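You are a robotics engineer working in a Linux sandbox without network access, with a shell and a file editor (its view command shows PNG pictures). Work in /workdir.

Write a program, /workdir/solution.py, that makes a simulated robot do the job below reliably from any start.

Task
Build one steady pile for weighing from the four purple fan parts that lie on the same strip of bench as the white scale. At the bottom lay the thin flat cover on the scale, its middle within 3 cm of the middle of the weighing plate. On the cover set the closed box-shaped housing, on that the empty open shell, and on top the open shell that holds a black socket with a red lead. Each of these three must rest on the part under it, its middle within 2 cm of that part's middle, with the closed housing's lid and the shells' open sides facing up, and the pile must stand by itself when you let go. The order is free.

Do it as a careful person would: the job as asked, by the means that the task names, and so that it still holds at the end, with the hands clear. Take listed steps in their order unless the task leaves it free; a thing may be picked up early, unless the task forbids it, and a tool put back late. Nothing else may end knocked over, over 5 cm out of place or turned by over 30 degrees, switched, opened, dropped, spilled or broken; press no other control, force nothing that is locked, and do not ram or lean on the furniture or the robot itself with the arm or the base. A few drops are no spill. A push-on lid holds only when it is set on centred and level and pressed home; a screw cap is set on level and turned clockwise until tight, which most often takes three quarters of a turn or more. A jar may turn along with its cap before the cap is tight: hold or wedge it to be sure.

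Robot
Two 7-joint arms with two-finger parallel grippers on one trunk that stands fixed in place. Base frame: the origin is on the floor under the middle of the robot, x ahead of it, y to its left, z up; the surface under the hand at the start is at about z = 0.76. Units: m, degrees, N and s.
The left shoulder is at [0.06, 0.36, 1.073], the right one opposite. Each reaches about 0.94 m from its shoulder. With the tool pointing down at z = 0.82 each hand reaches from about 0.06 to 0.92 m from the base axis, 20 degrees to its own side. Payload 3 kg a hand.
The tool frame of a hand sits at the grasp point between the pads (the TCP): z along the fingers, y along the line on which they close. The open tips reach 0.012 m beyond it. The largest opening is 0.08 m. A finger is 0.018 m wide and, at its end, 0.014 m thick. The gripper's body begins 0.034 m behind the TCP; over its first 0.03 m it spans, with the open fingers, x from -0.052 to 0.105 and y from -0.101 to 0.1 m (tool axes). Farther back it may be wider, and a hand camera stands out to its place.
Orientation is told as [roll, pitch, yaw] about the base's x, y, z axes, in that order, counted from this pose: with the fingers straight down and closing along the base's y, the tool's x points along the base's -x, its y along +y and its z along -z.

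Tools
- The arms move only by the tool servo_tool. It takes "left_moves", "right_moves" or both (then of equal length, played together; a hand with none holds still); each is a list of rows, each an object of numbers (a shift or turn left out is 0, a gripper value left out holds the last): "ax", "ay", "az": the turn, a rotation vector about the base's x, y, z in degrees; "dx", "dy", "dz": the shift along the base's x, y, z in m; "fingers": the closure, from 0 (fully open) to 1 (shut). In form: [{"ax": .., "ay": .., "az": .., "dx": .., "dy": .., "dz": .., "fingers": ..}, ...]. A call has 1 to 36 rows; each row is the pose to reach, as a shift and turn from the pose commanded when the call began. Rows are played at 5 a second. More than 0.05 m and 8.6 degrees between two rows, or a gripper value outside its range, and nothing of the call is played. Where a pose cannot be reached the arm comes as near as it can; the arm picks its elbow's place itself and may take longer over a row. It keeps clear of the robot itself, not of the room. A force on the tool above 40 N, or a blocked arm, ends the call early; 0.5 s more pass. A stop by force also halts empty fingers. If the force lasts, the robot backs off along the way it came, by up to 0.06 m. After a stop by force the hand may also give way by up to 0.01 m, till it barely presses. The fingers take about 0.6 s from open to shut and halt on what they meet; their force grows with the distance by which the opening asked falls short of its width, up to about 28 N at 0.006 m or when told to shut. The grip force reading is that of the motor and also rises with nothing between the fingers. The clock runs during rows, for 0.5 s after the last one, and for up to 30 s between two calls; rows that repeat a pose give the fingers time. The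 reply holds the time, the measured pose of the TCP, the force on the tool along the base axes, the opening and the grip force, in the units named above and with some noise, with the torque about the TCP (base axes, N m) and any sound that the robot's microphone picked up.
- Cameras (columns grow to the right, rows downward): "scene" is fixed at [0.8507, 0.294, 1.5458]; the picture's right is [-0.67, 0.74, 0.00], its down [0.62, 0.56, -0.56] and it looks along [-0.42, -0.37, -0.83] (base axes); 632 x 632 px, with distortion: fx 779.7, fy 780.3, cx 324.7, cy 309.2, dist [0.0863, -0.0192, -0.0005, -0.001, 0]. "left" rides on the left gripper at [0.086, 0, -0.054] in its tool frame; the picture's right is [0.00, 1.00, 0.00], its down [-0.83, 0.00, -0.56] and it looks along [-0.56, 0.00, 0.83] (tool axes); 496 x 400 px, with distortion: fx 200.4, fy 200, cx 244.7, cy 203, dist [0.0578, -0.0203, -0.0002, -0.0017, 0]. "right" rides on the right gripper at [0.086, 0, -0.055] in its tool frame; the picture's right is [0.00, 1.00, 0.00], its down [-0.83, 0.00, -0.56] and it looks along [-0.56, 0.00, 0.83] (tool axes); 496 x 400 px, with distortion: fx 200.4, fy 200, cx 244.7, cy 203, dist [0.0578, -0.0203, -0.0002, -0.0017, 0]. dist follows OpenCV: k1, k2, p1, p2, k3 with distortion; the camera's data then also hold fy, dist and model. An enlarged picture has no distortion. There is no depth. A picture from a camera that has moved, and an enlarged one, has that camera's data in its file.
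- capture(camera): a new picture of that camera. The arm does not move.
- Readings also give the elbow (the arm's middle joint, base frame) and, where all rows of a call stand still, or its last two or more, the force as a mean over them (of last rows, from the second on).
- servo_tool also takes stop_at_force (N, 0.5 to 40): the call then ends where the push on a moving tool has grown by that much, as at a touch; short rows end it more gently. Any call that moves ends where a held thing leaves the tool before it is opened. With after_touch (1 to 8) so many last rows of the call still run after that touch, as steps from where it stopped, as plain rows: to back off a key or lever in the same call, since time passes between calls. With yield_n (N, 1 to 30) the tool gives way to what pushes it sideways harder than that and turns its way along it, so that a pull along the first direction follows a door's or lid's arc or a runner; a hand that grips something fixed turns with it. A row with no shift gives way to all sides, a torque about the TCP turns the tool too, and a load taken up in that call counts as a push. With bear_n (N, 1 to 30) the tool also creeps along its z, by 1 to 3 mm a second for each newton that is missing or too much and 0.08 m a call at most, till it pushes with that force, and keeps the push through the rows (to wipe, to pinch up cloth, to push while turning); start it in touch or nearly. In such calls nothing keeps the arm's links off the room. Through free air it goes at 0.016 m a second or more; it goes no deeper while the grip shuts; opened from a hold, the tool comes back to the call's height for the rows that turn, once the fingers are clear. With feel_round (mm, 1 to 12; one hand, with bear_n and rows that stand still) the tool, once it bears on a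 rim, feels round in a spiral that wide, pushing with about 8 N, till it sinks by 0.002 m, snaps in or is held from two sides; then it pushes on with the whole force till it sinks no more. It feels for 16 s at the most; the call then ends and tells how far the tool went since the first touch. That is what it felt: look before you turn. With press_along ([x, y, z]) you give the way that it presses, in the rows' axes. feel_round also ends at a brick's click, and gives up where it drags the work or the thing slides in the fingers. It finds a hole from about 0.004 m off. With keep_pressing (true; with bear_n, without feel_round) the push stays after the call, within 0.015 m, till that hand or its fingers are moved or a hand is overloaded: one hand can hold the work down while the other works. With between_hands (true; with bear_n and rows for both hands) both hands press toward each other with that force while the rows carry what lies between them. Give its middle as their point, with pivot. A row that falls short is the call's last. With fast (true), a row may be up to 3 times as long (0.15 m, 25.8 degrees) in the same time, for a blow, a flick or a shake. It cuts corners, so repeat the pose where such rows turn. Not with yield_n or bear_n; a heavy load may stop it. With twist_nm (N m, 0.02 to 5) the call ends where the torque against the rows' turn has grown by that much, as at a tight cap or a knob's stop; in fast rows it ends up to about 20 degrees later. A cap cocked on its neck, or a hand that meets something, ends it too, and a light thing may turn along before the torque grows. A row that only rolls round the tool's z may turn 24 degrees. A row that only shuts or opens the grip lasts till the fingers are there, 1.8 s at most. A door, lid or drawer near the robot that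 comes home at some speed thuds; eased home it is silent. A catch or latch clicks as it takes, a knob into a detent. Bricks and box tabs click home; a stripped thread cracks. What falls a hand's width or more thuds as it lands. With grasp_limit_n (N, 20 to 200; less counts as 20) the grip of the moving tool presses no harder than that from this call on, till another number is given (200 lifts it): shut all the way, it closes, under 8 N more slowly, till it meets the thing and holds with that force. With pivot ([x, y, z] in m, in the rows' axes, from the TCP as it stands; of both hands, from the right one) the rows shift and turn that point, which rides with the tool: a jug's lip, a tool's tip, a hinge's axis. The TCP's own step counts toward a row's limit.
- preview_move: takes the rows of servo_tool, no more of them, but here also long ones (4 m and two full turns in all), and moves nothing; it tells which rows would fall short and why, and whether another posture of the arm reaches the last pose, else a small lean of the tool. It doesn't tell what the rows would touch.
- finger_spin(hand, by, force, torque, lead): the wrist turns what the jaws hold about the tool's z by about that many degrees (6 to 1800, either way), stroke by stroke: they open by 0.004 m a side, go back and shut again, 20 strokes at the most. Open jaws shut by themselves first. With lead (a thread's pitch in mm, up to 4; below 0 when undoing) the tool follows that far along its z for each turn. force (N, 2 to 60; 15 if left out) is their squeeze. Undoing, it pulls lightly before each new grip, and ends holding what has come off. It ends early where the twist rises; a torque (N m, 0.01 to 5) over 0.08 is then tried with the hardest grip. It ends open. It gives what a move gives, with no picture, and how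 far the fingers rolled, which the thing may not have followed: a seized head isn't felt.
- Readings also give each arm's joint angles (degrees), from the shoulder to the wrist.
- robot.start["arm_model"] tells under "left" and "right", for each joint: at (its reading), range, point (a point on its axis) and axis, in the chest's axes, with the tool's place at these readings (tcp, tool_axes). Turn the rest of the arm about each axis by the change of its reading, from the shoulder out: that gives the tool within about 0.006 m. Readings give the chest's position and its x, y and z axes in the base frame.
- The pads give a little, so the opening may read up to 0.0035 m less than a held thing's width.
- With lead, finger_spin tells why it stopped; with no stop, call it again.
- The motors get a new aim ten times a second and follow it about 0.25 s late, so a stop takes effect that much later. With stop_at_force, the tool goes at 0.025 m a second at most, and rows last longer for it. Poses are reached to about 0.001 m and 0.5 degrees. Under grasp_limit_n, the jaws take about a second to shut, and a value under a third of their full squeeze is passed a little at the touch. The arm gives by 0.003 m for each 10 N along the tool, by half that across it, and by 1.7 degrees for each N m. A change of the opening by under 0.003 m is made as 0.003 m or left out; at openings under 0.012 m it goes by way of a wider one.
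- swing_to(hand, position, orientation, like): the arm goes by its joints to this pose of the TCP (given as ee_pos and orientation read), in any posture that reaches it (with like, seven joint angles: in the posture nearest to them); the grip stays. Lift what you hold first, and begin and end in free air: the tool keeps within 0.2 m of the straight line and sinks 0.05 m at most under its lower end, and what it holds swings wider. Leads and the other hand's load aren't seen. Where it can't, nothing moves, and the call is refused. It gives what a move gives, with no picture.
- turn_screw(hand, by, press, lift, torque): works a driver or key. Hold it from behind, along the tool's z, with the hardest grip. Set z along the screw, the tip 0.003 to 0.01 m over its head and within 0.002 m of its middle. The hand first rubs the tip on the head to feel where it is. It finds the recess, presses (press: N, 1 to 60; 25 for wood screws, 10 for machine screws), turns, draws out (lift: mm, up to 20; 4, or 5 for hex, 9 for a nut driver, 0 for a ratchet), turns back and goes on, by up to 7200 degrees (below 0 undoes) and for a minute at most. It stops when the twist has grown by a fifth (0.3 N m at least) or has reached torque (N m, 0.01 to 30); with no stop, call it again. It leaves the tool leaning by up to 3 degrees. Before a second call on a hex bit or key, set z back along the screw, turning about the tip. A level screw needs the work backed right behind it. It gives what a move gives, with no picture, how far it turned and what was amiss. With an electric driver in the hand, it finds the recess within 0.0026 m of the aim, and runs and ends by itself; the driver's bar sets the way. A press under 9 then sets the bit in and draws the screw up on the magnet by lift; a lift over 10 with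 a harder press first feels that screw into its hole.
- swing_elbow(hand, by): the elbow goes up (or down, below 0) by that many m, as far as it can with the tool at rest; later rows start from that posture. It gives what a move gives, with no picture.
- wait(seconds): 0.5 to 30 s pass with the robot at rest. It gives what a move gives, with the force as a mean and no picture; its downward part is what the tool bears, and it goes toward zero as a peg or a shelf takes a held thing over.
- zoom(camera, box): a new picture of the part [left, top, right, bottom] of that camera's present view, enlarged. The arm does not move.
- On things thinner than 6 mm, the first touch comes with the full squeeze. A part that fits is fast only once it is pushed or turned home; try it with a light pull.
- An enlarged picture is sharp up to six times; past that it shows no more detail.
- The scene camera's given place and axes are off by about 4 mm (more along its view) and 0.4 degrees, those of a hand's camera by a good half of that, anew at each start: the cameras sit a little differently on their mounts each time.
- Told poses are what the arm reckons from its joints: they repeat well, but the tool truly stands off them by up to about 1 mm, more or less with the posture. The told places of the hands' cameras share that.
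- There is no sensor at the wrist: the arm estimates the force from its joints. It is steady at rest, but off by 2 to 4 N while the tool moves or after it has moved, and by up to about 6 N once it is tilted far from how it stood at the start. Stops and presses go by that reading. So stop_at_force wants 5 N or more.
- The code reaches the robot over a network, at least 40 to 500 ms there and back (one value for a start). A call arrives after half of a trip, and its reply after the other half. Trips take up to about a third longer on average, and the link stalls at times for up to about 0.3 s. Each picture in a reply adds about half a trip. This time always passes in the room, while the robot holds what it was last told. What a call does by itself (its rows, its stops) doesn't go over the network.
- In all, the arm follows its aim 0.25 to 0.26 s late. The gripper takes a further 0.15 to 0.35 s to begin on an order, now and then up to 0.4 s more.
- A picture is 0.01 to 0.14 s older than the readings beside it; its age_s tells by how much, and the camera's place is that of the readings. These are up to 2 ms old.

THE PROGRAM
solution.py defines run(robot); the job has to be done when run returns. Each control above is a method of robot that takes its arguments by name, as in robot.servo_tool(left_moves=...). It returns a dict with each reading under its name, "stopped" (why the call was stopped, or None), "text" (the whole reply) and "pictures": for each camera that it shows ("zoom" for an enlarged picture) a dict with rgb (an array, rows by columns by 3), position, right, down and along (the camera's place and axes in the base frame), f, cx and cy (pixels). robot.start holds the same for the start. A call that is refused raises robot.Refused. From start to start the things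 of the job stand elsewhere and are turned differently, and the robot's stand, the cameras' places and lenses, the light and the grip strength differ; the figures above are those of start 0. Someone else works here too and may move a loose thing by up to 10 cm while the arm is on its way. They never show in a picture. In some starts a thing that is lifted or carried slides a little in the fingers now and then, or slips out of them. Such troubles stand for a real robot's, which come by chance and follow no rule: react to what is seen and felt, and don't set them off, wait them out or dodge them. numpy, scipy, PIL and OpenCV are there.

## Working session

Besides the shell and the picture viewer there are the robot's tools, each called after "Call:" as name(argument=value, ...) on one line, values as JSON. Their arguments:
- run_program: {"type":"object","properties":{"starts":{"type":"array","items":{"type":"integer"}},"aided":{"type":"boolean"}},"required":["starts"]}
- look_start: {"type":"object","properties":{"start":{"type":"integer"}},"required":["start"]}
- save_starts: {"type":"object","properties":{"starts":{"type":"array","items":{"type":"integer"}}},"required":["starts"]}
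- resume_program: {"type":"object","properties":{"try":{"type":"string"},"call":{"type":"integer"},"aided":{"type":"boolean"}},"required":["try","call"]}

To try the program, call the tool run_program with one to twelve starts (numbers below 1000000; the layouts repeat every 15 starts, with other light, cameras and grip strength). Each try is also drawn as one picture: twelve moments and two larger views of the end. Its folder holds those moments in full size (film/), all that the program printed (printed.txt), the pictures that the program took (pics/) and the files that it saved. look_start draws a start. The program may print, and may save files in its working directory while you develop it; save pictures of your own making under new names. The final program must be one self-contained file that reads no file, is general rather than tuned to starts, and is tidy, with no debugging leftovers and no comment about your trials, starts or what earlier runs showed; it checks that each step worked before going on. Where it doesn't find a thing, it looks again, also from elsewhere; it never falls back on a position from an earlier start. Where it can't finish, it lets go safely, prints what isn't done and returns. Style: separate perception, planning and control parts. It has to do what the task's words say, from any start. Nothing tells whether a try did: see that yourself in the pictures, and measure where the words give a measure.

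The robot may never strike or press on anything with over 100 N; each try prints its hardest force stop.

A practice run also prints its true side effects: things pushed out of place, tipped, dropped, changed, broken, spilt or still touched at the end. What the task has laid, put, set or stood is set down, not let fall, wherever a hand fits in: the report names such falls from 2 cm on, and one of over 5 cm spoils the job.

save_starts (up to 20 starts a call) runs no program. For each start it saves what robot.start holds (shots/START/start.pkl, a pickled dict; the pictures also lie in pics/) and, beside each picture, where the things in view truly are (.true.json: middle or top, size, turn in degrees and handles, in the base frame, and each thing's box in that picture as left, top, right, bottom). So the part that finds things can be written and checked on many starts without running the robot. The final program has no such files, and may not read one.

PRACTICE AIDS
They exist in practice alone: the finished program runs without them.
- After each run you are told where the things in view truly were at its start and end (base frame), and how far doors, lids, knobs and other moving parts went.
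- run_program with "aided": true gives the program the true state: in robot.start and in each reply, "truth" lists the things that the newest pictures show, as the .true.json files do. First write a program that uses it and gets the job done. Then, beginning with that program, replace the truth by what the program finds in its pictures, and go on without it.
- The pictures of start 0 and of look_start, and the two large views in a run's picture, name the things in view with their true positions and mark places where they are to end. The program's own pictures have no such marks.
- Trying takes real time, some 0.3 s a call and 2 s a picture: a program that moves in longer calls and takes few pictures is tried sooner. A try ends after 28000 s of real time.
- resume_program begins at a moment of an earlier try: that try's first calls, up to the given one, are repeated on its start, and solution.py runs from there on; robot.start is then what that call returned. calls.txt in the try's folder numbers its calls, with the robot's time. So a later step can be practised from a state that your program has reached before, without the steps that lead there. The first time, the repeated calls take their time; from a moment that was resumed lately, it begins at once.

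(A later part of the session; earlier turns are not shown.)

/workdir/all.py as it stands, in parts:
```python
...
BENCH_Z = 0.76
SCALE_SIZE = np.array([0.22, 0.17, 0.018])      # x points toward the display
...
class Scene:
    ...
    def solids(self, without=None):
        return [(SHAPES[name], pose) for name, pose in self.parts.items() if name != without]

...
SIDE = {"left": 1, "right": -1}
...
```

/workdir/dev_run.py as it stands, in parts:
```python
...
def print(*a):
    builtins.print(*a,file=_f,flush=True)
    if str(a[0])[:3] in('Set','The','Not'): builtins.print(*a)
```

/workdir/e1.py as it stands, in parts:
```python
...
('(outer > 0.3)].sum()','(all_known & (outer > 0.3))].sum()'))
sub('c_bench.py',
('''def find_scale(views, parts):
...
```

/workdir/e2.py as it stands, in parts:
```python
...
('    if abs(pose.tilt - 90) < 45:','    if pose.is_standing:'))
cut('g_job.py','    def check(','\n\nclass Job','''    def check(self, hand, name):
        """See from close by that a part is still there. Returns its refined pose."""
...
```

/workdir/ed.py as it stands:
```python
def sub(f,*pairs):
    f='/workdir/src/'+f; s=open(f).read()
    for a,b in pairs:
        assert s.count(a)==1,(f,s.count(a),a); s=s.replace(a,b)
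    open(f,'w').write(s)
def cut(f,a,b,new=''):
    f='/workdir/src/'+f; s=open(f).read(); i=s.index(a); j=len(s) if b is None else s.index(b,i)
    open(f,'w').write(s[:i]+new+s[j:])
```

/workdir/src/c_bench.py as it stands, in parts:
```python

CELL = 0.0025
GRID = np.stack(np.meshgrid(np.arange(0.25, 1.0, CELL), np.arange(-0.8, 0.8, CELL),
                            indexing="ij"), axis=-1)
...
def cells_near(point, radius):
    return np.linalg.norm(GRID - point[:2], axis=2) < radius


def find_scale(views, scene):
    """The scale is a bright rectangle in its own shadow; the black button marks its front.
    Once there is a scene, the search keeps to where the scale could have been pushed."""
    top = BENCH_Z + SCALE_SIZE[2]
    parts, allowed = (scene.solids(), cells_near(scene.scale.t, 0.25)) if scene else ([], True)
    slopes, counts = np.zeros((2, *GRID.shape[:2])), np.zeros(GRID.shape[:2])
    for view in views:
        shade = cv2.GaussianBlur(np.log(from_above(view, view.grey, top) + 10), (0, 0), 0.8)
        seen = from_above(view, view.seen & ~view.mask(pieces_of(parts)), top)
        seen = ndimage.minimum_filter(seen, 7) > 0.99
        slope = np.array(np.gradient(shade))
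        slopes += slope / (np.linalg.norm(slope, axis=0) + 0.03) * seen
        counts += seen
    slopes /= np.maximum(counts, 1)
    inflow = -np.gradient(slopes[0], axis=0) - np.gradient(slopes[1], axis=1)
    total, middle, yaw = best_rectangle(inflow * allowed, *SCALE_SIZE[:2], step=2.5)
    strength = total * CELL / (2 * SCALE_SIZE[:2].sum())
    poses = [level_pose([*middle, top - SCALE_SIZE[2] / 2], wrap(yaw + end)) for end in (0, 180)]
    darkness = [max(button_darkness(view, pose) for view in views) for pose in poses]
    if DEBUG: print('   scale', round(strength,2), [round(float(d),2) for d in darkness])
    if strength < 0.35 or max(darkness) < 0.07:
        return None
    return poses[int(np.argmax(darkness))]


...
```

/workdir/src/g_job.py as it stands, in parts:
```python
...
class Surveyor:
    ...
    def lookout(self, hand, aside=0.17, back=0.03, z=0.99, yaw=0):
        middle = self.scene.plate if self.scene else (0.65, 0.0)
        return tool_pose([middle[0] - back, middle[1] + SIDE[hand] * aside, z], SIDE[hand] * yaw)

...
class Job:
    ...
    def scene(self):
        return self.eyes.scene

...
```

View /workdir/v/a.png

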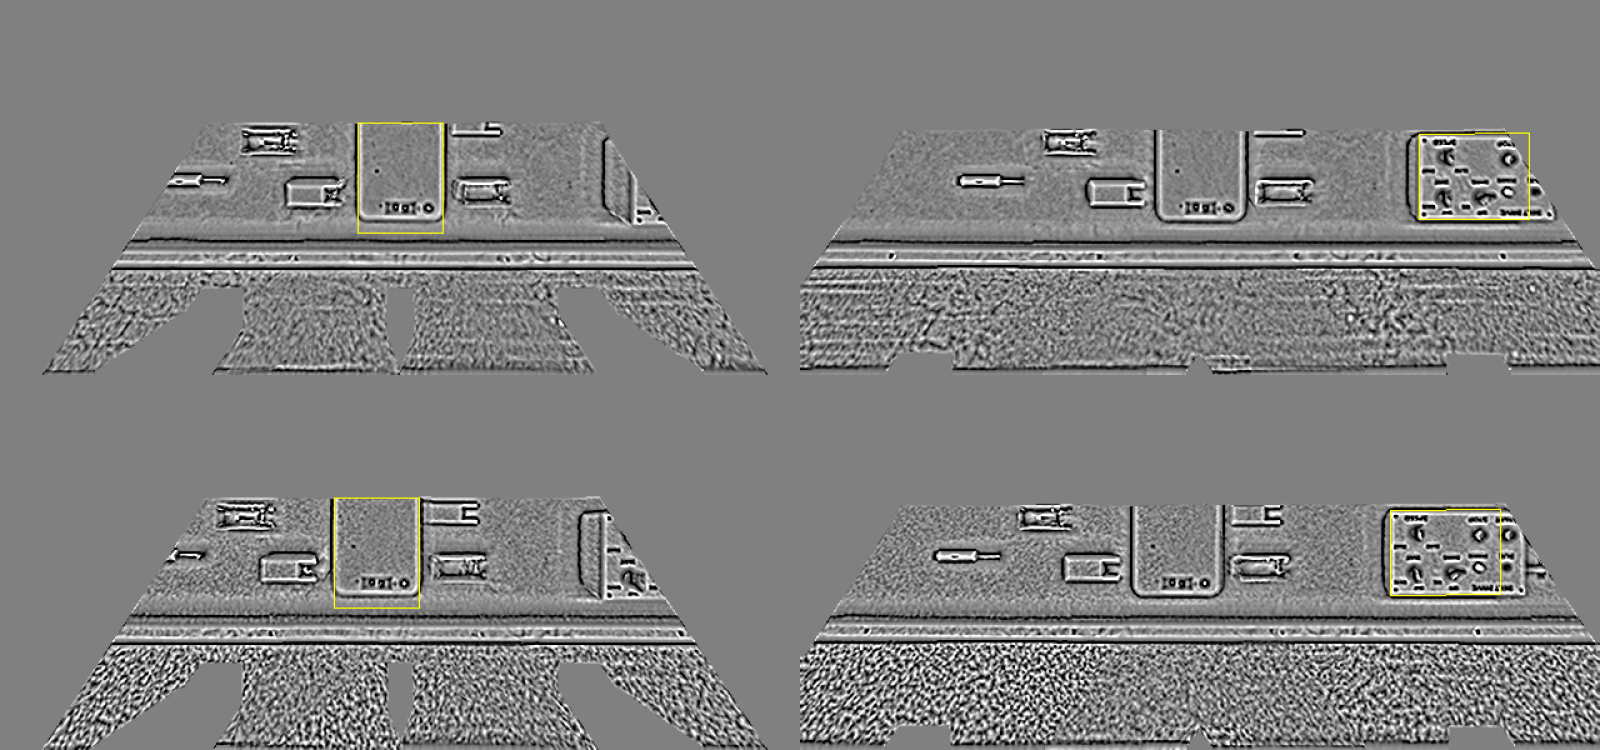

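```bash
cd /workdir && python - <<'E'
from ed import *
sub('c_bench.py',('''    Once there is a scene, the search keeps to where the scale could have been pushed."""
    top = BENCH_Z + SCALE_SIZE[2]
    parts, allowed = (scene.solids(), cells_near(scene.scale.t, 0.25)) if scene else ([], True)
''','''    It is sought where both hands reach, and later where it could have been pushed."""
    top = BENCH_Z + SCALE_SIZE[2]
    parts = scene.solids() if scene else []
    allowed = cells_near(scene.scale.t, 0.25) if scene else cells_near(WORKSPACE_MIDDLE, 0.38)
'''),('CELL = 0.0025\n','WORKSPACE_MIDDLE = np.array([0.6, 0.0])\nCELL = 0.0025\n'))
sub('g_job.py',('else (0.65, 0.0)','else WORKSPACE_MIDDLE'))
E
cat >> dev_run.py <<'E'
class _Rob:
    def __init__(s,r): s.r=r; s.start=r.start; s.Refused=r.Refused; s.f=open('moves.txt','w')
    def __getattr__(s,n): return getattr(s.r,n)
    def servo_tool(s,**k):
        rep=s.r.servo_tool(**k)
        for h in SIDE:
            if h+'_moves' in k: builtins.print(round(rep['time'],1),h[0],len(k[h+'_moves']),rep[h+'_ee_pos'],rep[h+'_force'],rep[h+'_finger_gap'],rep[h+'_grasp_force'],(rep['stopped'] or '')[:110],file=s.f,flush=True)
        return rep
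_run2=run
def run(robot): _run2(_Rob(robot))
E
sed -n '28,40p' runs/015_start12/calls.txt | tr '\n' ';'; grep -h "grip at" runs/01*/dbg.txt -B0 | awk '$NF+0>8 || $(NF-1)+0>8' | cut -c1-70 | head -30
```

```text
28 100.5 s servo_tool;29 100.8 s zoom;30 104.7 s servo_tool;31 106.0 s servo_tool;32 107.8 s servo_tool;33 111.5 s servo_tool;34 111.7 s capture;35 113.0 s servo_tool;36 115.5 s servo_tool;37 115.8 s capture;38 117.2 s servo_tool;39 119.2 s servo_tool;40 120.3 s servo_tool;   grip at [0.513 0.139 0.772] [-5.283 -0.819  9.512]
   grip at [0.524 0.107 0.773] [-4.493  0.747  9.995]
   grip at [ 0.592 -0.009  0.792] [-4.466  0.268 10.697]
   grip at [0.523 0.097 0.772] [-4.119 -0.255  9.415]
   grip at [ 0.548 -0.007  0.791] [-4.34   0.23  10.324]
   grip at [0.631 0.06  0.792] [24.224 -0.363 11.902]
   grip at [0.584 0.299 0.772] [-4.169  0.235  9.29 ]
   grip at [0.514 0.139 0.772] [-5.451 -0.29   9.306]
   grip at [0.523 0.097 0.772] [-3.51  -0.192  9.411]
   grip at [ 0.548 -0.007  0.79 ] [-5.335  0.376  9.064]
   grip at [0.61  0.075 0.793] [ 4.327  0.684 10.688]
   grip at [0.613 0.038 0.807] [ 31.754 -21.619  15.308]
   grip at [0.584 0.298 0.772] [-5.11  -0.151  9.49 ]
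   grip at [0.674 0.122 0.793] [ 5.362  1.    10.767]
   grip at [0.702 0.138 0.789] [ 32.273 -20.763  15.576]
   grip at [0.562 0.138 0.773] [-4.275  0.299  9.559]
   grip at [0.562 0.138 0.773] [-5.244 -0.284  9.819]
   grip at [0.521 0.116 0.773] [-4.69   0.463 10.189]
   grip at [ 0.6   -0.032  0.791] [-5.519 -0.032  9.944]
   grip at [0.524 0.096 0.774] [ 5.629 -0.093 11.178]
   grip at [0.654 0.279 0.772] [-4.584  1.38   9.037]
   grip at [0.655 0.278 0.772] [ 5.464 -0.326  9.334]
   grip at [0.666 0.057 0.79 ] [4.385 0.059 9.229]
   grip at [0.527 0.244 0.773] [-4.963  0.231  9.879]
   grip at [0.529 0.281 0.773] [-5.673  0.183 10.507]
   grip at [0.609 0.026 0.791] [-4.332 -0.41  10.081]
```

```bash
cd /workdir; ls; cat mk.sh; wc -l src/*.py; cat dev_run.py
```

```text
aided1.py
all.py
bak
col.py
col2.py
collect.py
ctl_dev.py
db.sh
dev.py
dev_run.py
e1.py
e2.py
ed.py
meas.py
meas2.py
mk.sh
pics
runs
sheet.py
shots
solution.py
src
start0
t1.py
t2.py
t3.py
t4.py
t5.py
t6.py
t7.py
t8.py
t9.py
v
x_drop.py
x_flip.py
x_inspect.py
x_reach.py
#!/bin/bash
# dev build: mk.sh [extra file]
( cat src/*.py; echo; echo "DEBUG=True"; [ -n "$1" ] && cat $1; cat dev_run.py ) > solution.py
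python -c "import ast;ast.parse(open('solution.py').read())"
  234 src/a_shapes.py
  193 src/b_vision.py
   86 src/c_bench.py
  162 src/d_parts.py
  252 src/e_plan.py
  122 src/f_hands.py
  281 src/g_job.py
 1330 total

import pickle
LOG=[]
_look=Hands.look
def _logged(self,hand,enlarged=False):
    class R:
        def __init__(s,r): s.r=r; s.start=r.start
        def capture(s,**k): s.rep=s.r.capture(**k); return s.rep
        def zoom(s,**k): s.rep=s.r.zoom(**k); return s.rep
    real=self.robot; self.robot=r=R(real)
    try: v=_look(self,hand,enlarged)
    finally: self.robot=real
    import inspect as I
    LOG.append(dict(tag='/'.join(f.function for f in I.stack(0)[1:4] if f.function[0]!='<'),hand=hand,pic=r.rep['pictures']['zoom' if enlarged else hand],white=self.white[hand],mount=self.mount_error[hand].copy(),
        truth=r.rep.get('truth'),read={k:x for k,x in self.state.items() if k.startswith(hand) or k=='time'},
        scene=None if JOB.scene is None else dict(scale=(JOB.scene.scale.R,JOB.scene.scale.t),rail=(JOB.scene.rail.R,JOB.scene.rail.t),parts={n:(p.R,p.t) for n,p in JOB.scene.parts.items()})))
    return v
Hands.look=_logged
_init=Job.__init__
def _jinit(self,robot):
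    global JOB; JOB=self; _init(self,robot)
Job.__init__=_jinit
np.set_printoptions(precision=3,suppress=True,linewidth=160)
_run=run
def run(robot):
    try: _run(robot)
    finally: pickle.dump(LOG,open('log.pkl','wb'))
import builtins
_f=open('dbg.txt','w')
def print(*a):
    builtins.print(*a,file=_f,flush=True)
    if str(a[0])[:3] in('Set','The','Not'): builtins.print(*a)
class _Rob:
    def __init__(s,r): s.r=r; s.start=r.start; s.Refused=r.Refused; s.f=open('moves.txt','w')
    def __getattr__(s,n): return getattr(s.r,n)
    def servo_tool(s,**k):
        rep=s.r.servo_tool(**k)
        for h in SIDE:
            if h+'_moves' in k: builtins.print(round(rep['time'],1),h[0],len(k[h+'_moves']),rep[h+'_ee_pos'],rep[h+'_force'],rep[h+'_finger_gap'],rep[h+'_grasp_force'],(rep['stopped'] or '')[:110],file=s.f,flush=True)
        return rep
_run2=run
def run(robot): _run2(_Rob(robot))
```

```bash
cd /workdir; cat src/a_shapes.py src/b_vision.py
```

```text
"""Pile the four purple fan parts on the scale: cover, housing, empty shell, wired shell.

The file has four sections: geometry, perception, planning and control. The robot works in
rounds: it surveys the bench with both hand cameras, plans one step from what it sees, and
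carries that step out. A part that was shifted or dropped is thus simply found again.
"""
from contextlib import suppress
from dataclasses import dataclass, field, replace

import cv2
import numpy as np
from scipy import ndimage, stats
from scipy.spatial import cKDTree
from scipy.spatial.transform import Rotation

# ======================================================================================
# Geometry: poses and the shapes of the parts, the scale and the gripper (metres, degrees)
# ======================================================================================

MM = 0.001
UP = np.array([0.0, 0.0, 1.0])
BENCH_Z = 0.76
SCALE_SIZE = np.array([0.22, 0.17, 0.018])      # x points toward the display
PLATE_MIDDLE = np.array([-0.018, 0.0, 0.009])   # from the middle of the scale's body
SCALE_BUTTON = np.array([0.087, 0.055, 0.01])
RAIL_WIDTH, RAIL_HEIGHT = 0.032, 0.027          # the rail between the strip and the belt
STRIP_WIDTH = 0.31
TIP = 0.012                                     # the finger tips reach this far past the TCP
WIDEST_GAP = 0.08
TOOL_DOWN = np.diag([-1.0, 1.0, -1.0])


def turn(axis, degrees):
    return Rotation.from_rotvec(np.asarray(axis, float) * degrees, degrees=True).as_matrix()


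def unit(vector):
    return vector / np.linalg.norm(vector)


def wrap(degrees, period=360.0):
    return (degrees + period / 2) % period - period / 2


@dataclass
class Pose:
    """Axes (as columns) and origin of a thing. A part's x runs toward its prongs, its z
    toward its lid or open side, and its origin is the middle of its bounding box."""
    R: np.ndarray
    t: np.ndarray

    def __matmul__(self, other):
        return Pose(self.R @ other.R, self.R @ other.t + self.t)

    def inverse(self):
        return Pose(self.R.T, -self.R.T @ self.t)

    def world(self, points):
        return np.asarray(points) @ self.R.T + self.t

    def local(self, points):
        return (np.asarray(points) - self.t) @ self.R

    def shifted(self, by):
        return Pose(self.R, self.t + by)

    def at_height(self, z):
        return Pose(self.R, np.array([self.t[0], self.t[1], z]))

    def angle_to(self, other):
        return np.degrees(Rotation.from_matrix(other.R @ self.R.T).magnitude())

    @property
    def yaw(self):
        return np.degrees(np.arctan2(self.R[1, 0], self.R[0, 0]))

    @property
    def tilt(self):
        return np.degrees(np.arccos(np.clip(self.R[2, 2], -1, 1)))

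    @property
    def is_standing(self):
        return abs(self.tilt - 90) < 45


def level_pose(position, yaw):
    return Pose(turn(UP, yaw), np.array(position, float))


def aligned(pose, direction):
    """The nearest pose in which one of a thing's axes lies along a direction."""
    shares = direction @ pose.R
    axis = np.abs(shares).argmax()
    swing = Rotation.align_vectors([direction], [pose.R[:, axis] * np.sign(shares[axis])])[0]
    return Pose(swing.as_matrix() @ pose.R, pose.t)


def tool_pose(position, yaw, pitch=0.0):
    """A hand whose fingers close along a level line. At yaw 0 its camera is on the robot's
    side; at pitch 0 it points straight down, and at pitch 90 straight ahead."""
    return Pose(turn(UP, yaw) @ turn((0, 1, 0), -pitch) @ TOOL_DOWN, np.array(position, float))


def tool_angles(tool):
    """The yaw and the pitch that tool_pose takes."""
    return np.degrees([np.arctan2(-tool.R[0, 1], tool.R[1, 1]),
                       np.arctan2(-tool.R[2, 0], -tool.R[2, 2])])


def upright(tool):
    return tool_pose(tool.t, tool_angles(tool)[0])


def corners(low, high):
    return np.array([[x, y, z] for x in (low[0], high[0]) for y in (low[1], high[1])
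                     for z in (low[2], high[2])], float)


def lattice(low, high, spacing=0.005):
    """Points that fill a box."""
    axes = [np.linspace(a, b, int(np.ceil((b - a) / spacing)) + 1) for a, b in zip(low, high)]
    return np.stack(np.meshgrid(*axes), axis=-1).reshape(-1, 3)


class Shape:
    """The outside of a part as three convex pieces: its body and its two sides, which run
    out into the prongs. Points are given in mm for y > 0, with z from the foot."""

    def __init__(self, size, body, side):
        self.size = np.array(size) * MM
        self.height = self.size[2]
        mirror, foot = np.array([1, -1, 1]), np.array([0, 0, size[2] / 2])
        body, side = (np.array(body) - foot) * MM, (np.array(side) - foot) * MM
        self.pieces = [np.vstack([body, body * mirror]), side, side * mirror]
        self.points = np.vstack(self.pieces)
        self.filling = lattice(-self.size / 2, self.size / 2)


def rounded_prong(y, radius, inset=0.0):
    """The half circle in which a shell's side ends."""
    angles = np.radians(np.linspace(-90, 90, 7))
    return [(39 + (radius - inset) * np.cos(a), y, radius + (radius - inset) * np.sin(a))
            for a in angles]


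def lid_points(z):
    body = [(-52, 22, z), (-52, 21, z + 3), (-50, 18, z + 6), (19, 18, z + 6), (19, 22, z)]
    side = [(x, y, z + h) for x in (-50, 41) for y, h in ((22, 0), (21.3, 3), (18, 6), (13, 6))]
    return body, side + [(50, y, z + h) for y, h in ((22, 0), (21, 2.5), (13, 3.5), (13, 0))]


SHELL_BODY = [(-52.5, 19, 27), (-52.5, 19, 2.5), (-50, 19, 0), (-51, 21.3, 27), (-51, 21.3, 2),
              (15, 20, 27), (29, 12, 11), (29, 12, 0)]
SHELL_SIDE = ([(-49.5, 22, 27), (-49.5, 22, 2.5), (-49.5, 19.5, 0), (-49.5, 20, 27),
               (39, 20, 27), (39, 19.5, 0), (39, 11.3, 0), (20, 11.3, 18), (50.5, 11.3, 19),
               (52.5, 11.3, 13.5), (50.5, 11.3, 6.8), (45.8, 11.3, 1.8)]
              + rounded_prong(22, 13.5, 0.5))
SHELL = Shape((105, 44, 27), SHELL_BODY, SHELL_SIDE)
COVER = Shape((102, 44, 6), *(np.add(points, (1, 0, 0)) for points in lid_points(0)))
HOUSING = Shape((105, 44, 33), SHELL_BODY + lid_points(27)[0], SHELL_SIDE + lid_points(27)[1])

ORDER = ("cover", "housing", "empty shell", "wired shell")
SHAPES = dict(zip(ORDER, (COVER, HOUSING, SHELL, SHELL)))


def foot_z(shape, pose):
    return pose.world(shape.points)[:, 2].min()


def top_z(shape, pose):
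    return pose.world(shape.points)[:, 2].max()


def laid_flat(shape, pose, z):
    """The nearest pose in which a face of a part lies on a level surface at this height."""
    pose = aligned(pose, UP)
    return pose.shifted(UP * (z - foot_z(shape, pose)))


def gripper_outline(gap):
    """Convex pieces, in the tool's axes, that hide things from the hand's own camera."""
    half = gap / 2
    pad = corners((-0.010, half - MM, -0.009), (0.010, half + 0.015, TIP + MM))
    link = np.vstack([corners((-0.010, half + 0.003, -0.009), (0.010, half + 0.016, 0.003)),
                      corners((-0.014, half + 0.016, -0.036), (0.014, half + 0.042, -0.03))])
    body = corners((-0.035, -0.1, -0.05), (0.03, 0.1, -0.036))
    mirror = np.array([1, -1, 1])
    return [pad, link, pad * mirror, link * mirror, body]


@dataclass
class Scene:
    """What is known of the bench: the scale, the rail, and the parts by name."""
    scale: Pose
    rail: Pose
    parts: dict = field(default_factory=dict)
    free_places: list = field(default_factory=list)     # where parts have lain on the bench

    @property
    def plate(self):
        return self.scale.world(PLATE_MIDDLE)

    @property
    def missing(self):
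        return [name for name in ORDER if name not in self.parts]

    def solids(self, without=None):
        return [(SHAPES[name], pose) for name, pose in self.parts.items() if name != without]

    def on_strip(self, points, margin=0.0):
        across = -self.rail.local(points)[..., 0]
        return (across > margin) & (across < STRIP_WIDTH - margin)

    def ground_z(self, point):
        on_scale = (np.abs(self.scale.local(point)[:2]) < SCALE_SIZE[:2] / 2).all()
        return self.plate[2] if on_scale else BENCH_Z

    def resting_z(self, point):
        """The height of whatever a thing at this place would lie on."""
        tops = [top_z(shape, pose) for shape, pose in self.solids()
                if (np.abs(pose.local(point)[:2]) < shape.size[:2] / 2).all()]
        return max([self.ground_z(point), *tops])

    def is_near_plate(self, point):
        return np.linalg.norm((point - self.plate)[:2]) < 0.14

    def lies_on(self, upper, lower):
        """Whether one part is partly above another."""
        top, bottom = (self.parts[name].world(SHAPES[name].filling) for name in (upper, lower))
        distance, nearest = cKDTree(bottom[:, :2]).query(top[:, :2])
        over = distance < 0.003
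        return over.mean() > 0.05 and top[over, 2].mean() > bottom[nearest[over], 2].mean() + 0.01



# ======================================================================================
# Perception: colour evidence, silhouette fits, the scale and the rail
# ======================================================================================

PURPLE = np.array([0.075, 0.18])    # log(R/G), log(B/G) of the parts against the grey bench


def chroma(rgb):
    return np.log((rgb[..., [0, 2]] + 3.0) / (rgb[..., [1]] + 3.0))


def white_point(picture):
    """The camera's colour cast: the commonest tint of the bright pixels of a wide view."""
    rgb = cv2.blur(picture["rgb"].astype(np.float32), (3, 3))
    green = rgb[..., 1]
    bright = (green > np.percentile(green, 55)) & (rgb.max(axis=2) < 245)
    return np.median(chroma(rgb[bright]), axis=0)


class View:
    """One picture without distortion. Its evidence is +1 where a pixel is purple, -1 where
    it is not, and 0 where glare, a grazing angle or the gripper leaves that open."""

    def __init__(self, picture, white, hiding):
        self.eye = np.array(picture["position"], float)
        self.axes = np.array([picture["right"], picture["down"], picture["along"]], float)
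        self.f = picture["f"]
        self.centre = np.array([picture["cx"], picture["cy"]], float)
        rgb, self.seen = self._undistorted(picture)
        self.seen &= ~self.mask(hiding)
        self.grey = rgb.mean(axis=2)
        self.tint = chroma(cv2.GaussianBlur(rgb, (0, 0), 0.8)) - white.astype(np.float32)
        self.evidence = self._evidence()

    def _undistorted(self, picture):
        rgb = picture["rgb"].astype(np.float32)
        self.shape = rgb.shape[:2]
        given = np.array([[self.f, 0, self.centre[0]],
                          [0, picture.get("fy", self.f), self.centre[1]], [0, 0, 1]])
        wanted = given.copy()
        wanted[1, 1] = self.f
        dist = np.array(picture.get("dist", np.zeros(5)), float)
        u, v = cv2.initUndistortRectifyMap(given, dist, None, wanted, self.shape[::-1],
                                           cv2.CV_32FC1)
        seen = (u > 1) & (v > 1) & (u < self.shape[1] - 2) & (v < self.shape[0] - 2)
        return cv2.remap(rgb, u, v, cv2.INTER_LINEAR, borderMode=cv2.BORDER_REPLICATE), seen

    def _evidence(self):
        grey = cv2.GaussianBlur(self.grey, (0, 0), 0.8)
        tint = self.tint * (grey / (grey + 8))[..., None]
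        along = tint @ (PURPLE / PURPLE.dot(PURPLE))
        across = tint @ (np.array([PURPLE[1], -PURPLE[0]]) / PURPLE.dot(PURPLE))
        purple = along - 1.5 * np.maximum(np.abs(across) - 0.35, 0)
        evidence = np.clip((purple - 0.45) / 0.25, -1, 1)
        usual = np.percentile(grey[self.seen], 80)
        glare = np.clip((grey - min(1.12 * usual, 215)) / 25, 0, 1)
        dark = np.clip((30 - grey) / 15, 0, 1)
        v, u = np.indices(self.shape)
        rays = np.dstack([u - self.centre[0], v - self.centre[1], np.full(self.shape, self.f)])
        steep = np.clip((-rays @ self.axes[:, 2] / np.linalg.norm(rays, axis=2) - 0.48) / 0.08, 0, 1)
        evidence *= np.where(evidence < 0, (1 - glare) * steep, 1) * (1 - 0.8 * dark) * self.seen
        return evidence.astype(np.float32)

    def correct(self, mount_error):
        self.eye = self.eye + mount_error @ self.axes

    def in_camera(self, points):
        return (np.asarray(points) - self.eye) @ self.axes.T

    def project(self, points):
        q = self.in_camera(points)
        return self.centre + self.f * q[..., :2] / np.maximum(q[..., 2:], 0.005)

    def pixel_size(self, point):
        return max(self.in_camera(point)[2], 0.02) / self.f

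    def sample(self, image, uv):
        uv = np.asarray(uv, np.float32)
        return cv2.remap(image.astype(np.float32, copy=False), uv[..., 0], uv[..., 1],
                         cv2.INTER_LINEAR, borderMode=cv2.BORDER_CONSTANT)

    def mask(self, pieces):
        """The pixels covered by convex pieces that are given by their corner points."""
        mask = np.zeros(self.shape, np.uint8)
        for points in pieces:
            uv = np.clip(self.project(points), -5000, 5000)
            hull = cv2.convexHull(np.round(uv * 16).astype(np.int32))
            cv2.fillConvexPoly(mask, hull, 1, cv2.LINE_8, 4)
        return mask.astype(bool)


def pieces_of(parts):
    return [pose.world(piece) for shape, pose in parts for piece in shape.pieces]


def outline(view, part, others):
    """Points on the outline of a part where no other part lies before or behind it: their
    places in the room, their pixels and their outward normals in the picture."""
    hulls = []
    for points in pieces_of([part, *others]):
        uv = view.project(points)
        ring = cv2.convexHull(uv.astype(np.float32), returnPoints=False)[:, 0]
        edge = np.roll(uv[ring], -1, axis=0) - uv[ring]
        length = np.linalg.norm(edge, axis=1) + 1e-9
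        normal = np.stack([edge[:, 1], -edge[:, 0]], axis=1) / length[:, None]
        hulls.append((points[ring], normal, (normal * uv[ring]).sum(axis=1)))
    places, normals = [], []
    for ring, normal, _ in hulls[:len(part[0].pieces)]:
        closed = np.vstack([ring, ring[:1]])
        run = np.r_[0, np.cumsum(np.linalg.norm(np.diff(closed, axis=0), axis=1))]
        steps = np.arange(MM, run[-1], 2.5 * MM)
        places.append(np.stack([np.interp(steps, run, c) for c in closed.T], axis=1))
        normals.append(normal[np.searchsorted(run, steps) - 1])
    places, normals = np.vstack(places), np.vstack(normals)
    uv = view.project(places)
    beyond = uv + normals * (MM / view.pixel_size(part[1].t))
    free = view.in_camera(places)[:, 2] > 0.02
    for _, normal, limit in hulls:
        free &= (beyond @ normal.T > limit).any(axis=1)
    return places[free], uv[free], normals[free]


def find_edges(view, uv, normals, reach):
    """Along each normal, the distance in pixels to where purple ends, and how clear that is."""
    steps = np.linspace(-reach, reach, 21)
    profile = view.sample(view.evidence, uv[:, None] + steps[None, :, None] * normals[:, None])
    total = np.cumsum(profile, axis=1) - profile / 2
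    best = total.max(axis=1)
    clarity = np.clip(np.minimum(best - total[:, 0], best - total[:, -1]) / 2.5, 0, 1)
    odds = np.exp(3 * (total - best[:, None]))
    odds /= odds.sum(axis=1, keepdims=True)
    distance = odds @ steps
    return distance, clarity, odds @ steps ** 2 - distance ** 2


# How far a fit may move a part: shifts (m) along, and turns (degrees) about, x, y and z.
RESTING = (0.03, 0.03, 0.00005, 0.02, 0.02, 30)
LEVEL = (0.03, 0.03, 0.003, 0.02, 0.02, 30)
TUMBLED = (0.03, 0.03, 0.02, 30, 30, 30)


def fit(views, shape, start, others, spread, reach=0.015):
    """Move a part from its start pose until its outline lies on the purple edges."""
    prior = np.diag(np.r_[spread[:3], np.radians(spread[3:])] ** -2.0)
    pose = start
    for stage in np.maximum(reach * 0.8 ** np.arange(12), 0.004):
        matrix = prior + np.diag(np.repeat([stage, 20 * stage], 3) ** -2.0)
        back = Rotation.from_matrix(start.R @ pose.R.T).as_rotvec()
        pull = prior @ np.r_[start.t - pose.t, back]
        for view in views:
            places, uv, normals = outline(view, (shape, pose), others)
            if len(uv) == 0:
                continue
            pixel = view.pixel_size(pose.t)
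            span = max(stage / pixel, 3.0)
            distance, clarity, blur = find_edges(view, uv, normals, span)
            weight = 0.15 * clarity / (0.3 + (0.4 * MM / pixel) ** 2 + blur)
            weight /= 1 + (2.5 * distance / span) ** 2
            slant = -(normals * (uv - view.centre)).sum(axis=1) / view.f
            shift = np.c_[normals, slant] @ view.axes * view.f / view.in_camera(places)[:, 2:]
            rows = np.c_[shift, np.cross(places - pose.t, shift)]
            matrix += rows.T @ (rows * weight[:, None])
            pull += rows.T @ (weight * distance)
        step = np.linalg.solve(matrix, pull)
        pose = Pose(Rotation.from_rotvec(step[3:]).as_matrix() @ pose.R, pose.t + step[:3])
    return pose


def agreement(views, part, others, all_known):
    """The share of a part's visible outline that lies on a purple edge. The short ends count
    more than the long sides, which agree even when the part has shifted lengthwise. Purple
    beyond the outline speaks against the part only when all the other parts are known."""
    hits = visible = 3
    for view in views:
        _, uv, normals = outline(view, part, others)
        if len(uv) == 0:
            continue
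        margin = max(4 * MM / view.pixel_size(part[1].t), 2.0) * normals
        inner, outer = view.sample(view.evidence, np.stack([uv - margin, uv + margin]))
        lengthwise = np.subtract(*view.project(part[1].world([(0.01, 0, 0), (-0.01, 0, 0)])))
        weight = 1 + 3 * (normals @ unit(lengthwise)) ** 2
        good = (inner > 0) & (outer < 0)
        hits += weight[good].sum()
        visible += weight[good | (inner < -0.85) | (all_known & (outer > 0.3))].sum()
    return hits / visible


def explained_area(views, part, others):
    """The purple that only this part accounts for, less what it claims wrongly (m2 a view)."""
    areas = [view.evidence[view.mask(pieces_of([part])) & ~view.mask(pieces_of(others))].sum()
             * view.pixel_size(part[1].t) ** 2 for view in views]
    return float(np.mean(areas))
```

```bash
cd /workdir; cat src/c_bench.py src/d_parts.py
```

```text
WORKSPACE_MIDDLE = np.array([0.6, 0.0])
CELL = 0.0025
GRID = np.stack(np.meshgrid(np.arange(0.25, 1.0, CELL), np.arange(-0.8, 0.8, CELL),
                            indexing="ij"), axis=-1)


def from_above(view, image, z):
    """A picture's values laid onto the level grid at height z; 0 where it shows nothing."""
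    points = np.dstack([GRID, np.full(GRID.shape[:2], z)])
    return view.sample(image, view.project(points))


def best_rectangle(image, length, width, step):
    """The rectangle of this size that holds the highest sum: that sum, its middle, its yaw."""
    side = int(np.hypot(*image.shape))
    box = (round(width / CELL / 2) * 2 + 1, round(length / CELL / 2) * 2 + 1)
    best = (-np.inf, None, None)
    for yaw in np.arange(-90, 90, step):
        spin = turn(UP, -yaw)[:2, :2]
        warp = np.c_[spin, np.array(image.shape[::-1]) / 2 - spin @ [side / 2, side / 2]]
        turned = cv2.warpAffine(image.astype(np.float32), warp, (side, side),
                                flags=cv2.INTER_LINEAR | cv2.WARP_INVERSE_MAP)
        _, total, _, pixel = cv2.minMaxLoc(cv2.boxFilter(turned, -1, box, normalize=False))
        if total > best[0]:
            best = (total, GRID[0, 0] + (warp @ [*pixel, 1])[::-1] * CELL, yaw)
    return best


def cells_near(point, radius):
    return np.linalg.norm(GRID - point[:2], axis=2) < radius


def find_scale(views, scene):
    """The scale is a bright rectangle in its own shadow; the black button marks its front.
    It is sought where both hands reach, and later where it could have been pushed."""
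    top = BENCH_Z + SCALE_SIZE[2]
    parts = scene.solids() if scene else []
    allowed = cells_near(scene.scale.t, 0.25) if scene else cells_near(WORKSPACE_MIDDLE, 0.38)
    slopes, counts = np.zeros((2, *GRID.shape[:2])), np.zeros(GRID.shape[:2])
    for view in views:
        shade = cv2.GaussianBlur(np.log(from_above(view, view.grey, top) + 10), (0, 0), 0.8)
        seen = from_above(view, view.seen & ~view.mask(pieces_of(parts)), top)
        seen = ndimage.minimum_filter(seen, 7) > 0.99
        slope = np.array(np.gradient(shade))
        slopes += slope / (np.linalg.norm(slope, axis=0) + 0.03) * seen
        counts += seen
    slopes /= np.maximum(counts, 1)
    inflow = -np.gradient(slopes[0], axis=0) - np.gradient(slopes[1], axis=1)
    total, middle, yaw = best_rectangle(inflow * allowed, *SCALE_SIZE[:2], step=2.5)
    strength = total * CELL / (2 * SCALE_SIZE[:2].sum())
    poses = [level_pose([*middle, top - SCALE_SIZE[2] / 2], wrap(yaw + end)) for end in (0, 180)]
    darkness = [max(button_darkness(view, pose) for view in views) for pose in poses]
    if DEBUG: print('   scale', round(strength,2), [round(float(d),2) for d in darkness])
    if strength < 0.35 or max(darkness) < 0.07:
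        return None
    return poses[int(np.argmax(darkness))]


def button_darkness(view, scale):
    x, y = np.mgrid[-20:21, -20:21] * MM
    uv = view.project(scale.world(np.dstack([x, y, 0 * x]) + SCALE_BUTTON))
    grey, seen = view.sample(view.grey, uv), view.sample(view.seen, uv) > 0.99
    button, around = (np.hypot(x, y) < 10 * MM) & seen, (np.hypot(x, y) > 14 * MM) & seen
    if min(button.sum(), around.sum()) < 150:
        return 0.0
    return 1 - np.percentile(grey[button], 25) / np.median(grey[around])


def find_rail(views):
    """The foot of the rail that bounds the strip, found from the near edge of the green belt.
    Its x points from the strip toward the belt."""
    edge = []
    for view in views:
        green = from_above(view, (view.tint.max(axis=2) < -0.25) & view.seen, BENCH_Z + RAIL_HEIGHT)
        seen = from_above(view, view.seen, BENCH_Z + RAIL_HEIGHT) > 0.99
        belt = ndimage.binary_opening(green > 0.5, np.ones((9, 5)))
        first, columns = belt.argmax(axis=0), np.arange(belt.shape[1])
        good = belt.any(axis=0) & seen[np.maximum(first - 5, 0), columns]
        edge.append(GRID[first[good], columns[good]])
    edge = np.vstack(edge)
    if len(edge) < 60:
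        return None
    slope, x = stats.siegelslopes(edge[:, 0], edge[:, 1])
    return level_pose([x - RAIL_WIDTH, 0, BENCH_Z], -np.degrees(np.arctan(slope)))


LEAST_AGREEMENT = 0.7
LEAST_PURPLE = 0.0008       # m2; a smaller patch is not worth a closer look
FACES = [turn((1, 0, 0), roll) for roll in (0, 180, 90, -90)] + [turn((0, 1, 0), -90)]


def confirm(views, scene, name, expected):
    """The refined pose of a part that is about where it is expected, or else None."""
    shape, others = SHAPES[name], scene.solids(without=name)
    pose = fit(views, shape, expected, others, LEVEL)
    share = agreement(views, (shape, pose), others, len(others) == len(ORDER) - 1)
    if DEBUG: print(f'   confirm {name} {share:.2f}', np.round((pose.t - expected.t) * 1000))
    return pose.at_height(expected.t[2]) if share > LEAST_AGREEMENT else None


def has_tipped(views, scene, name):
    """Whether a part looks clearly more tilted, higher or lower than it was thought to lie."""
    shape, pose, others = SHAPES[name], scene.parts[name], scene.solids(without=name)
    free = fit(views, shape, pose, others, TUMBLED, reach=0.008)
    before, after = (agreement(views, (shape, each), others, True) for each in (pose, free))
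    lean = np.degrees(np.linalg.norm(free.R[:, 2] - pose.R[:, 2]))
    if DEBUG: print(f'   tipped {name} {lean:.1f} {(free.t[2] - pose.t[2]) * 1000:.1f} {before:.2f} {after:.2f}')
    return (lean > 6 or abs(free.t[2] - pose.t[2]) > 0.007) and after > before + 0.02


def follow(views, scene, scale):
    """Keep in the scene the parts that the views confirm, and those that these lie on. A part
    under another has either stayed or slid along with it, whichever the views favour."""
    on_scale = [name for name, pose in scene.parts.items() if scene.ground_z(pose.t) > BENCH_Z]
    if np.linalg.norm(scale.t - scene.scale.t) > 0.015:
        for name in on_scale:
            scene.parts[name] = scale @ scene.scale.inverse() @ scene.parts[name]
    scene.scale = scale
    old = replace(scene, parts=dict(scene.parts))
    for name, pose in sorted(old.parts.items(), key=lambda item: -item[1].t[2]):
        above = [other for other in scene.parts if other != name and old.lies_on(other, name)]
        if above:
            upper = min(above, key=lambda other: old.parts[other].t[2])
            slid = scene.parts[upper] @ old.parts[upper].inverse() @ pose
            hiding = [(SHAPES[other], scene.parts[other]) for other in above]
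            scene.parts[name] = max(
                pose, slid, key=lambda each: explained_area(views, (SHAPES[name], each), hiding))
            continue
        scene.parts[name] = confirm(views, scene, name, pose)
        if scene.parts[name] is None or (name in on_scale and not scene.missing
                                         and has_tipped(views, scene, name)):
            del scene.parts[name]


def infer_hidden_cover(scene):
    """The cover may be hidden under a level part, which then lies that much higher."""
    for shape, pose in scene.solids():
        ground = scene.ground_z(pose.t)
        if pose.tilt < 4 and abs(foot_z(shape, pose) - ground - COVER.height) < 0.003:
            scene.parts["cover"] = laid_flat(COVER, pose, ground)


def stray_purple(views, scene, allowed):
    """The place and direction of the largest patch of purple on the strip that no known part
    accounts for, or None. `allowed` tells in which cells of the grid to search."""
    cells = np.dstack([GRID, np.zeros(GRID.shape[:2])])
    allowed = allowed & scene.on_strip(cells, -0.02)
    over_scale = cells_near(scene.plate, 0.15)
    clear = [view.seen & ~ndimage.binary_dilation(view.mask(pieces_of(scene.solids())), iterations=3)
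             for view in views]
    best, most = None, LEAST_PURPLE
    for height in (0.003, 0.016, 0.03, 0.045, 0.07, 0.095):
        z = BENCH_Z + height
        total = sum(from_above(view, view.evidence * open_, z) for view, open_ in zip(views, clear))
        count = sum(from_above(view, view.seen, z) for view in views)
        purple = np.maximum(total / np.maximum(count, 1), -0.3) * allowed
        area, middle, yaw = best_rectangle(purple * (over_scale | (height < 0.02)), 0.095, 0.04, 15)
        if area * CELL ** 2 > most:
            best, most = level_pose([*middle, z], yaw), area * CELL ** 2
    return best


def candidate_poses(views, scene, shape, patch):
    """A shape fitted to a purple patch from each face that it may rest on. Fits that end in
    the air or in the bench are left out."""
    others, points = scene.solids(), lattice(-shape.size / 2, shape.size / 2, 0.012)
    for face in FACES[:2] if shape is COVER else FACES:
        for yaw in range(0, 360, 90 if face is FACES[-1] else 180):
            start = Pose(turn(UP, patch.yaw + yaw) @ face, patch.t)
            start = laid_flat(shape, start, scene.resting_z(patch.t))
            start = fit(views, shape, start, others, RESTING, reach=0.025)
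            pose = fit(views, shape, start, others, TUMBLED)
            flat = laid_flat(shape, pose, scene.resting_z(pose.t))
            if flat.angle_to(pose) < 4 and abs(flat.t[2] - pose.t[2]) < 0.003:
                pose = fit(views, shape, flat, others, RESTING, reach=0.005)
            air = min(point[2] - scene.resting_z(point) for point in pose.world(points))
            if air < 0.01 and foot_z(shape, pose) > BENCH_Z - 0.007:
                yield pose


def face_kind(views, shape, pose, sign):
    """What a box's upper (sign 1) or lower (-1) face shows: "open" with its screw posts, a
    "lid" with its deep notch, or a "plain" bottom. None if no view shows that face."""
    x, y = np.mgrid[-46:30, -16:17] * MM
    points = pose.world(np.dstack([x, y, np.full(x.shape, sign * shape.height / 2)]))
    roughness, notch = [], []
    for view in views:
        if sign * pose.R[:, 2] @ unit(view.eye - pose.t) > 0.35:
            shade = np.log(view.sample(view.grey, view.project(points)) + 5)
            slope = np.abs(np.gradient(cv2.GaussianBlur(shade, (0, 0), 0.8), axis=0))
            roughness.append(np.percentile(slope[x < 12 * MM], 97))
            inner, outer = (np.median(shade[(abs(x - at) < 3.5 * MM) & (abs(y) < 10 * MM)])
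                            for at in (12 * MM, 25 * MM))
            notch.append(inner - outer)
    if not roughness:
        return None
    if DEBUG > 1: print('      face', sign, np.round(roughness, 3), np.round(notch, 2))
    return "open" if np.median(roughness) > 0.045 else "lid" if max(notch) > 0.4 else "plain"


def shows_red(views, part, others):
    """Whether a red lead is seen within a part."""
    areas = []
    for view in views:
        inside = view.mask(pieces_of([part])) & ~view.mask(pieces_of(others)) & view.seen
        red = (view.tint[..., 0] > 0.35) & (view.tint[..., 0] - view.tint[..., 1] > 0.2)
        areas.append((red & inside).sum() * view.pixel_size(part[1].t) ** 2)
    if DEBUG > 1: print('      red', np.round(np.array(areas) / MM ** 2))
    return max(areas) > 15 * MM ** 2


def mismatches(views, name, pose, others):
    """In how many points the looks of a fitted part differ from those of the named part."""
    shape = SHAPES[name]
    if shape is COVER:
        return 0
    top, bottom = (face_kind(views, shape, pose, sign) for sign in (1, -1))
    count = (top not in (None, "lid" if shape is HOUSING else "open")) + (bottom not in (None, "plain"))
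    if "open" in (top, bottom):
        count += shows_red(views, (shape, pose), others) != (name == "wired shell")
    return count


def identify(views, scene, spot):
    """Which missing part lies at a spot, and how: its name and pose, or twice None."""
    patch = stray_purple(views, scene, cells_near(spot, 0.1))
    if patch is None:
        return None, None
    others = scene.solids()
    options = []
    for shape in {SHAPES[name] for name in scene.missing}:
        for pose in candidate_poses(views, scene, shape, patch):
            area = explained_area(views, (shape, pose), others)
            options += [(area * 0.88 ** mismatches(views, name, pose, others), name, pose)
                        for name in scene.missing if SHAPES[name] is shape]
    if DEBUG: print('   identify', [(n, round(float(s) * 1e4, 1), round(p.tilt), round(p.yaw)) for s, n, p in sorted(options, key=lambda o: -o[0])[:4]])
    return max(options, key=lambda option: option[0], default=(0, None, None))[1:]


def mount_error(views, part, others):
    """How far one camera sits from its told place, in its own axes, judged by how its views
    from different sides disagree about where a resting part is."""
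    shape, pose = part
    shifts = [fit([view], shape, pose, others, LEVEL, reach=0.008).t - pose.t for view in views]
    matrix = np.vstack([np.c_[np.eye(3)[:, :2], -view.axes.T] for view in views])
    return np.linalg.lstsq(matrix, np.concatenate(shifts), rcond=None)[0][2:]
```

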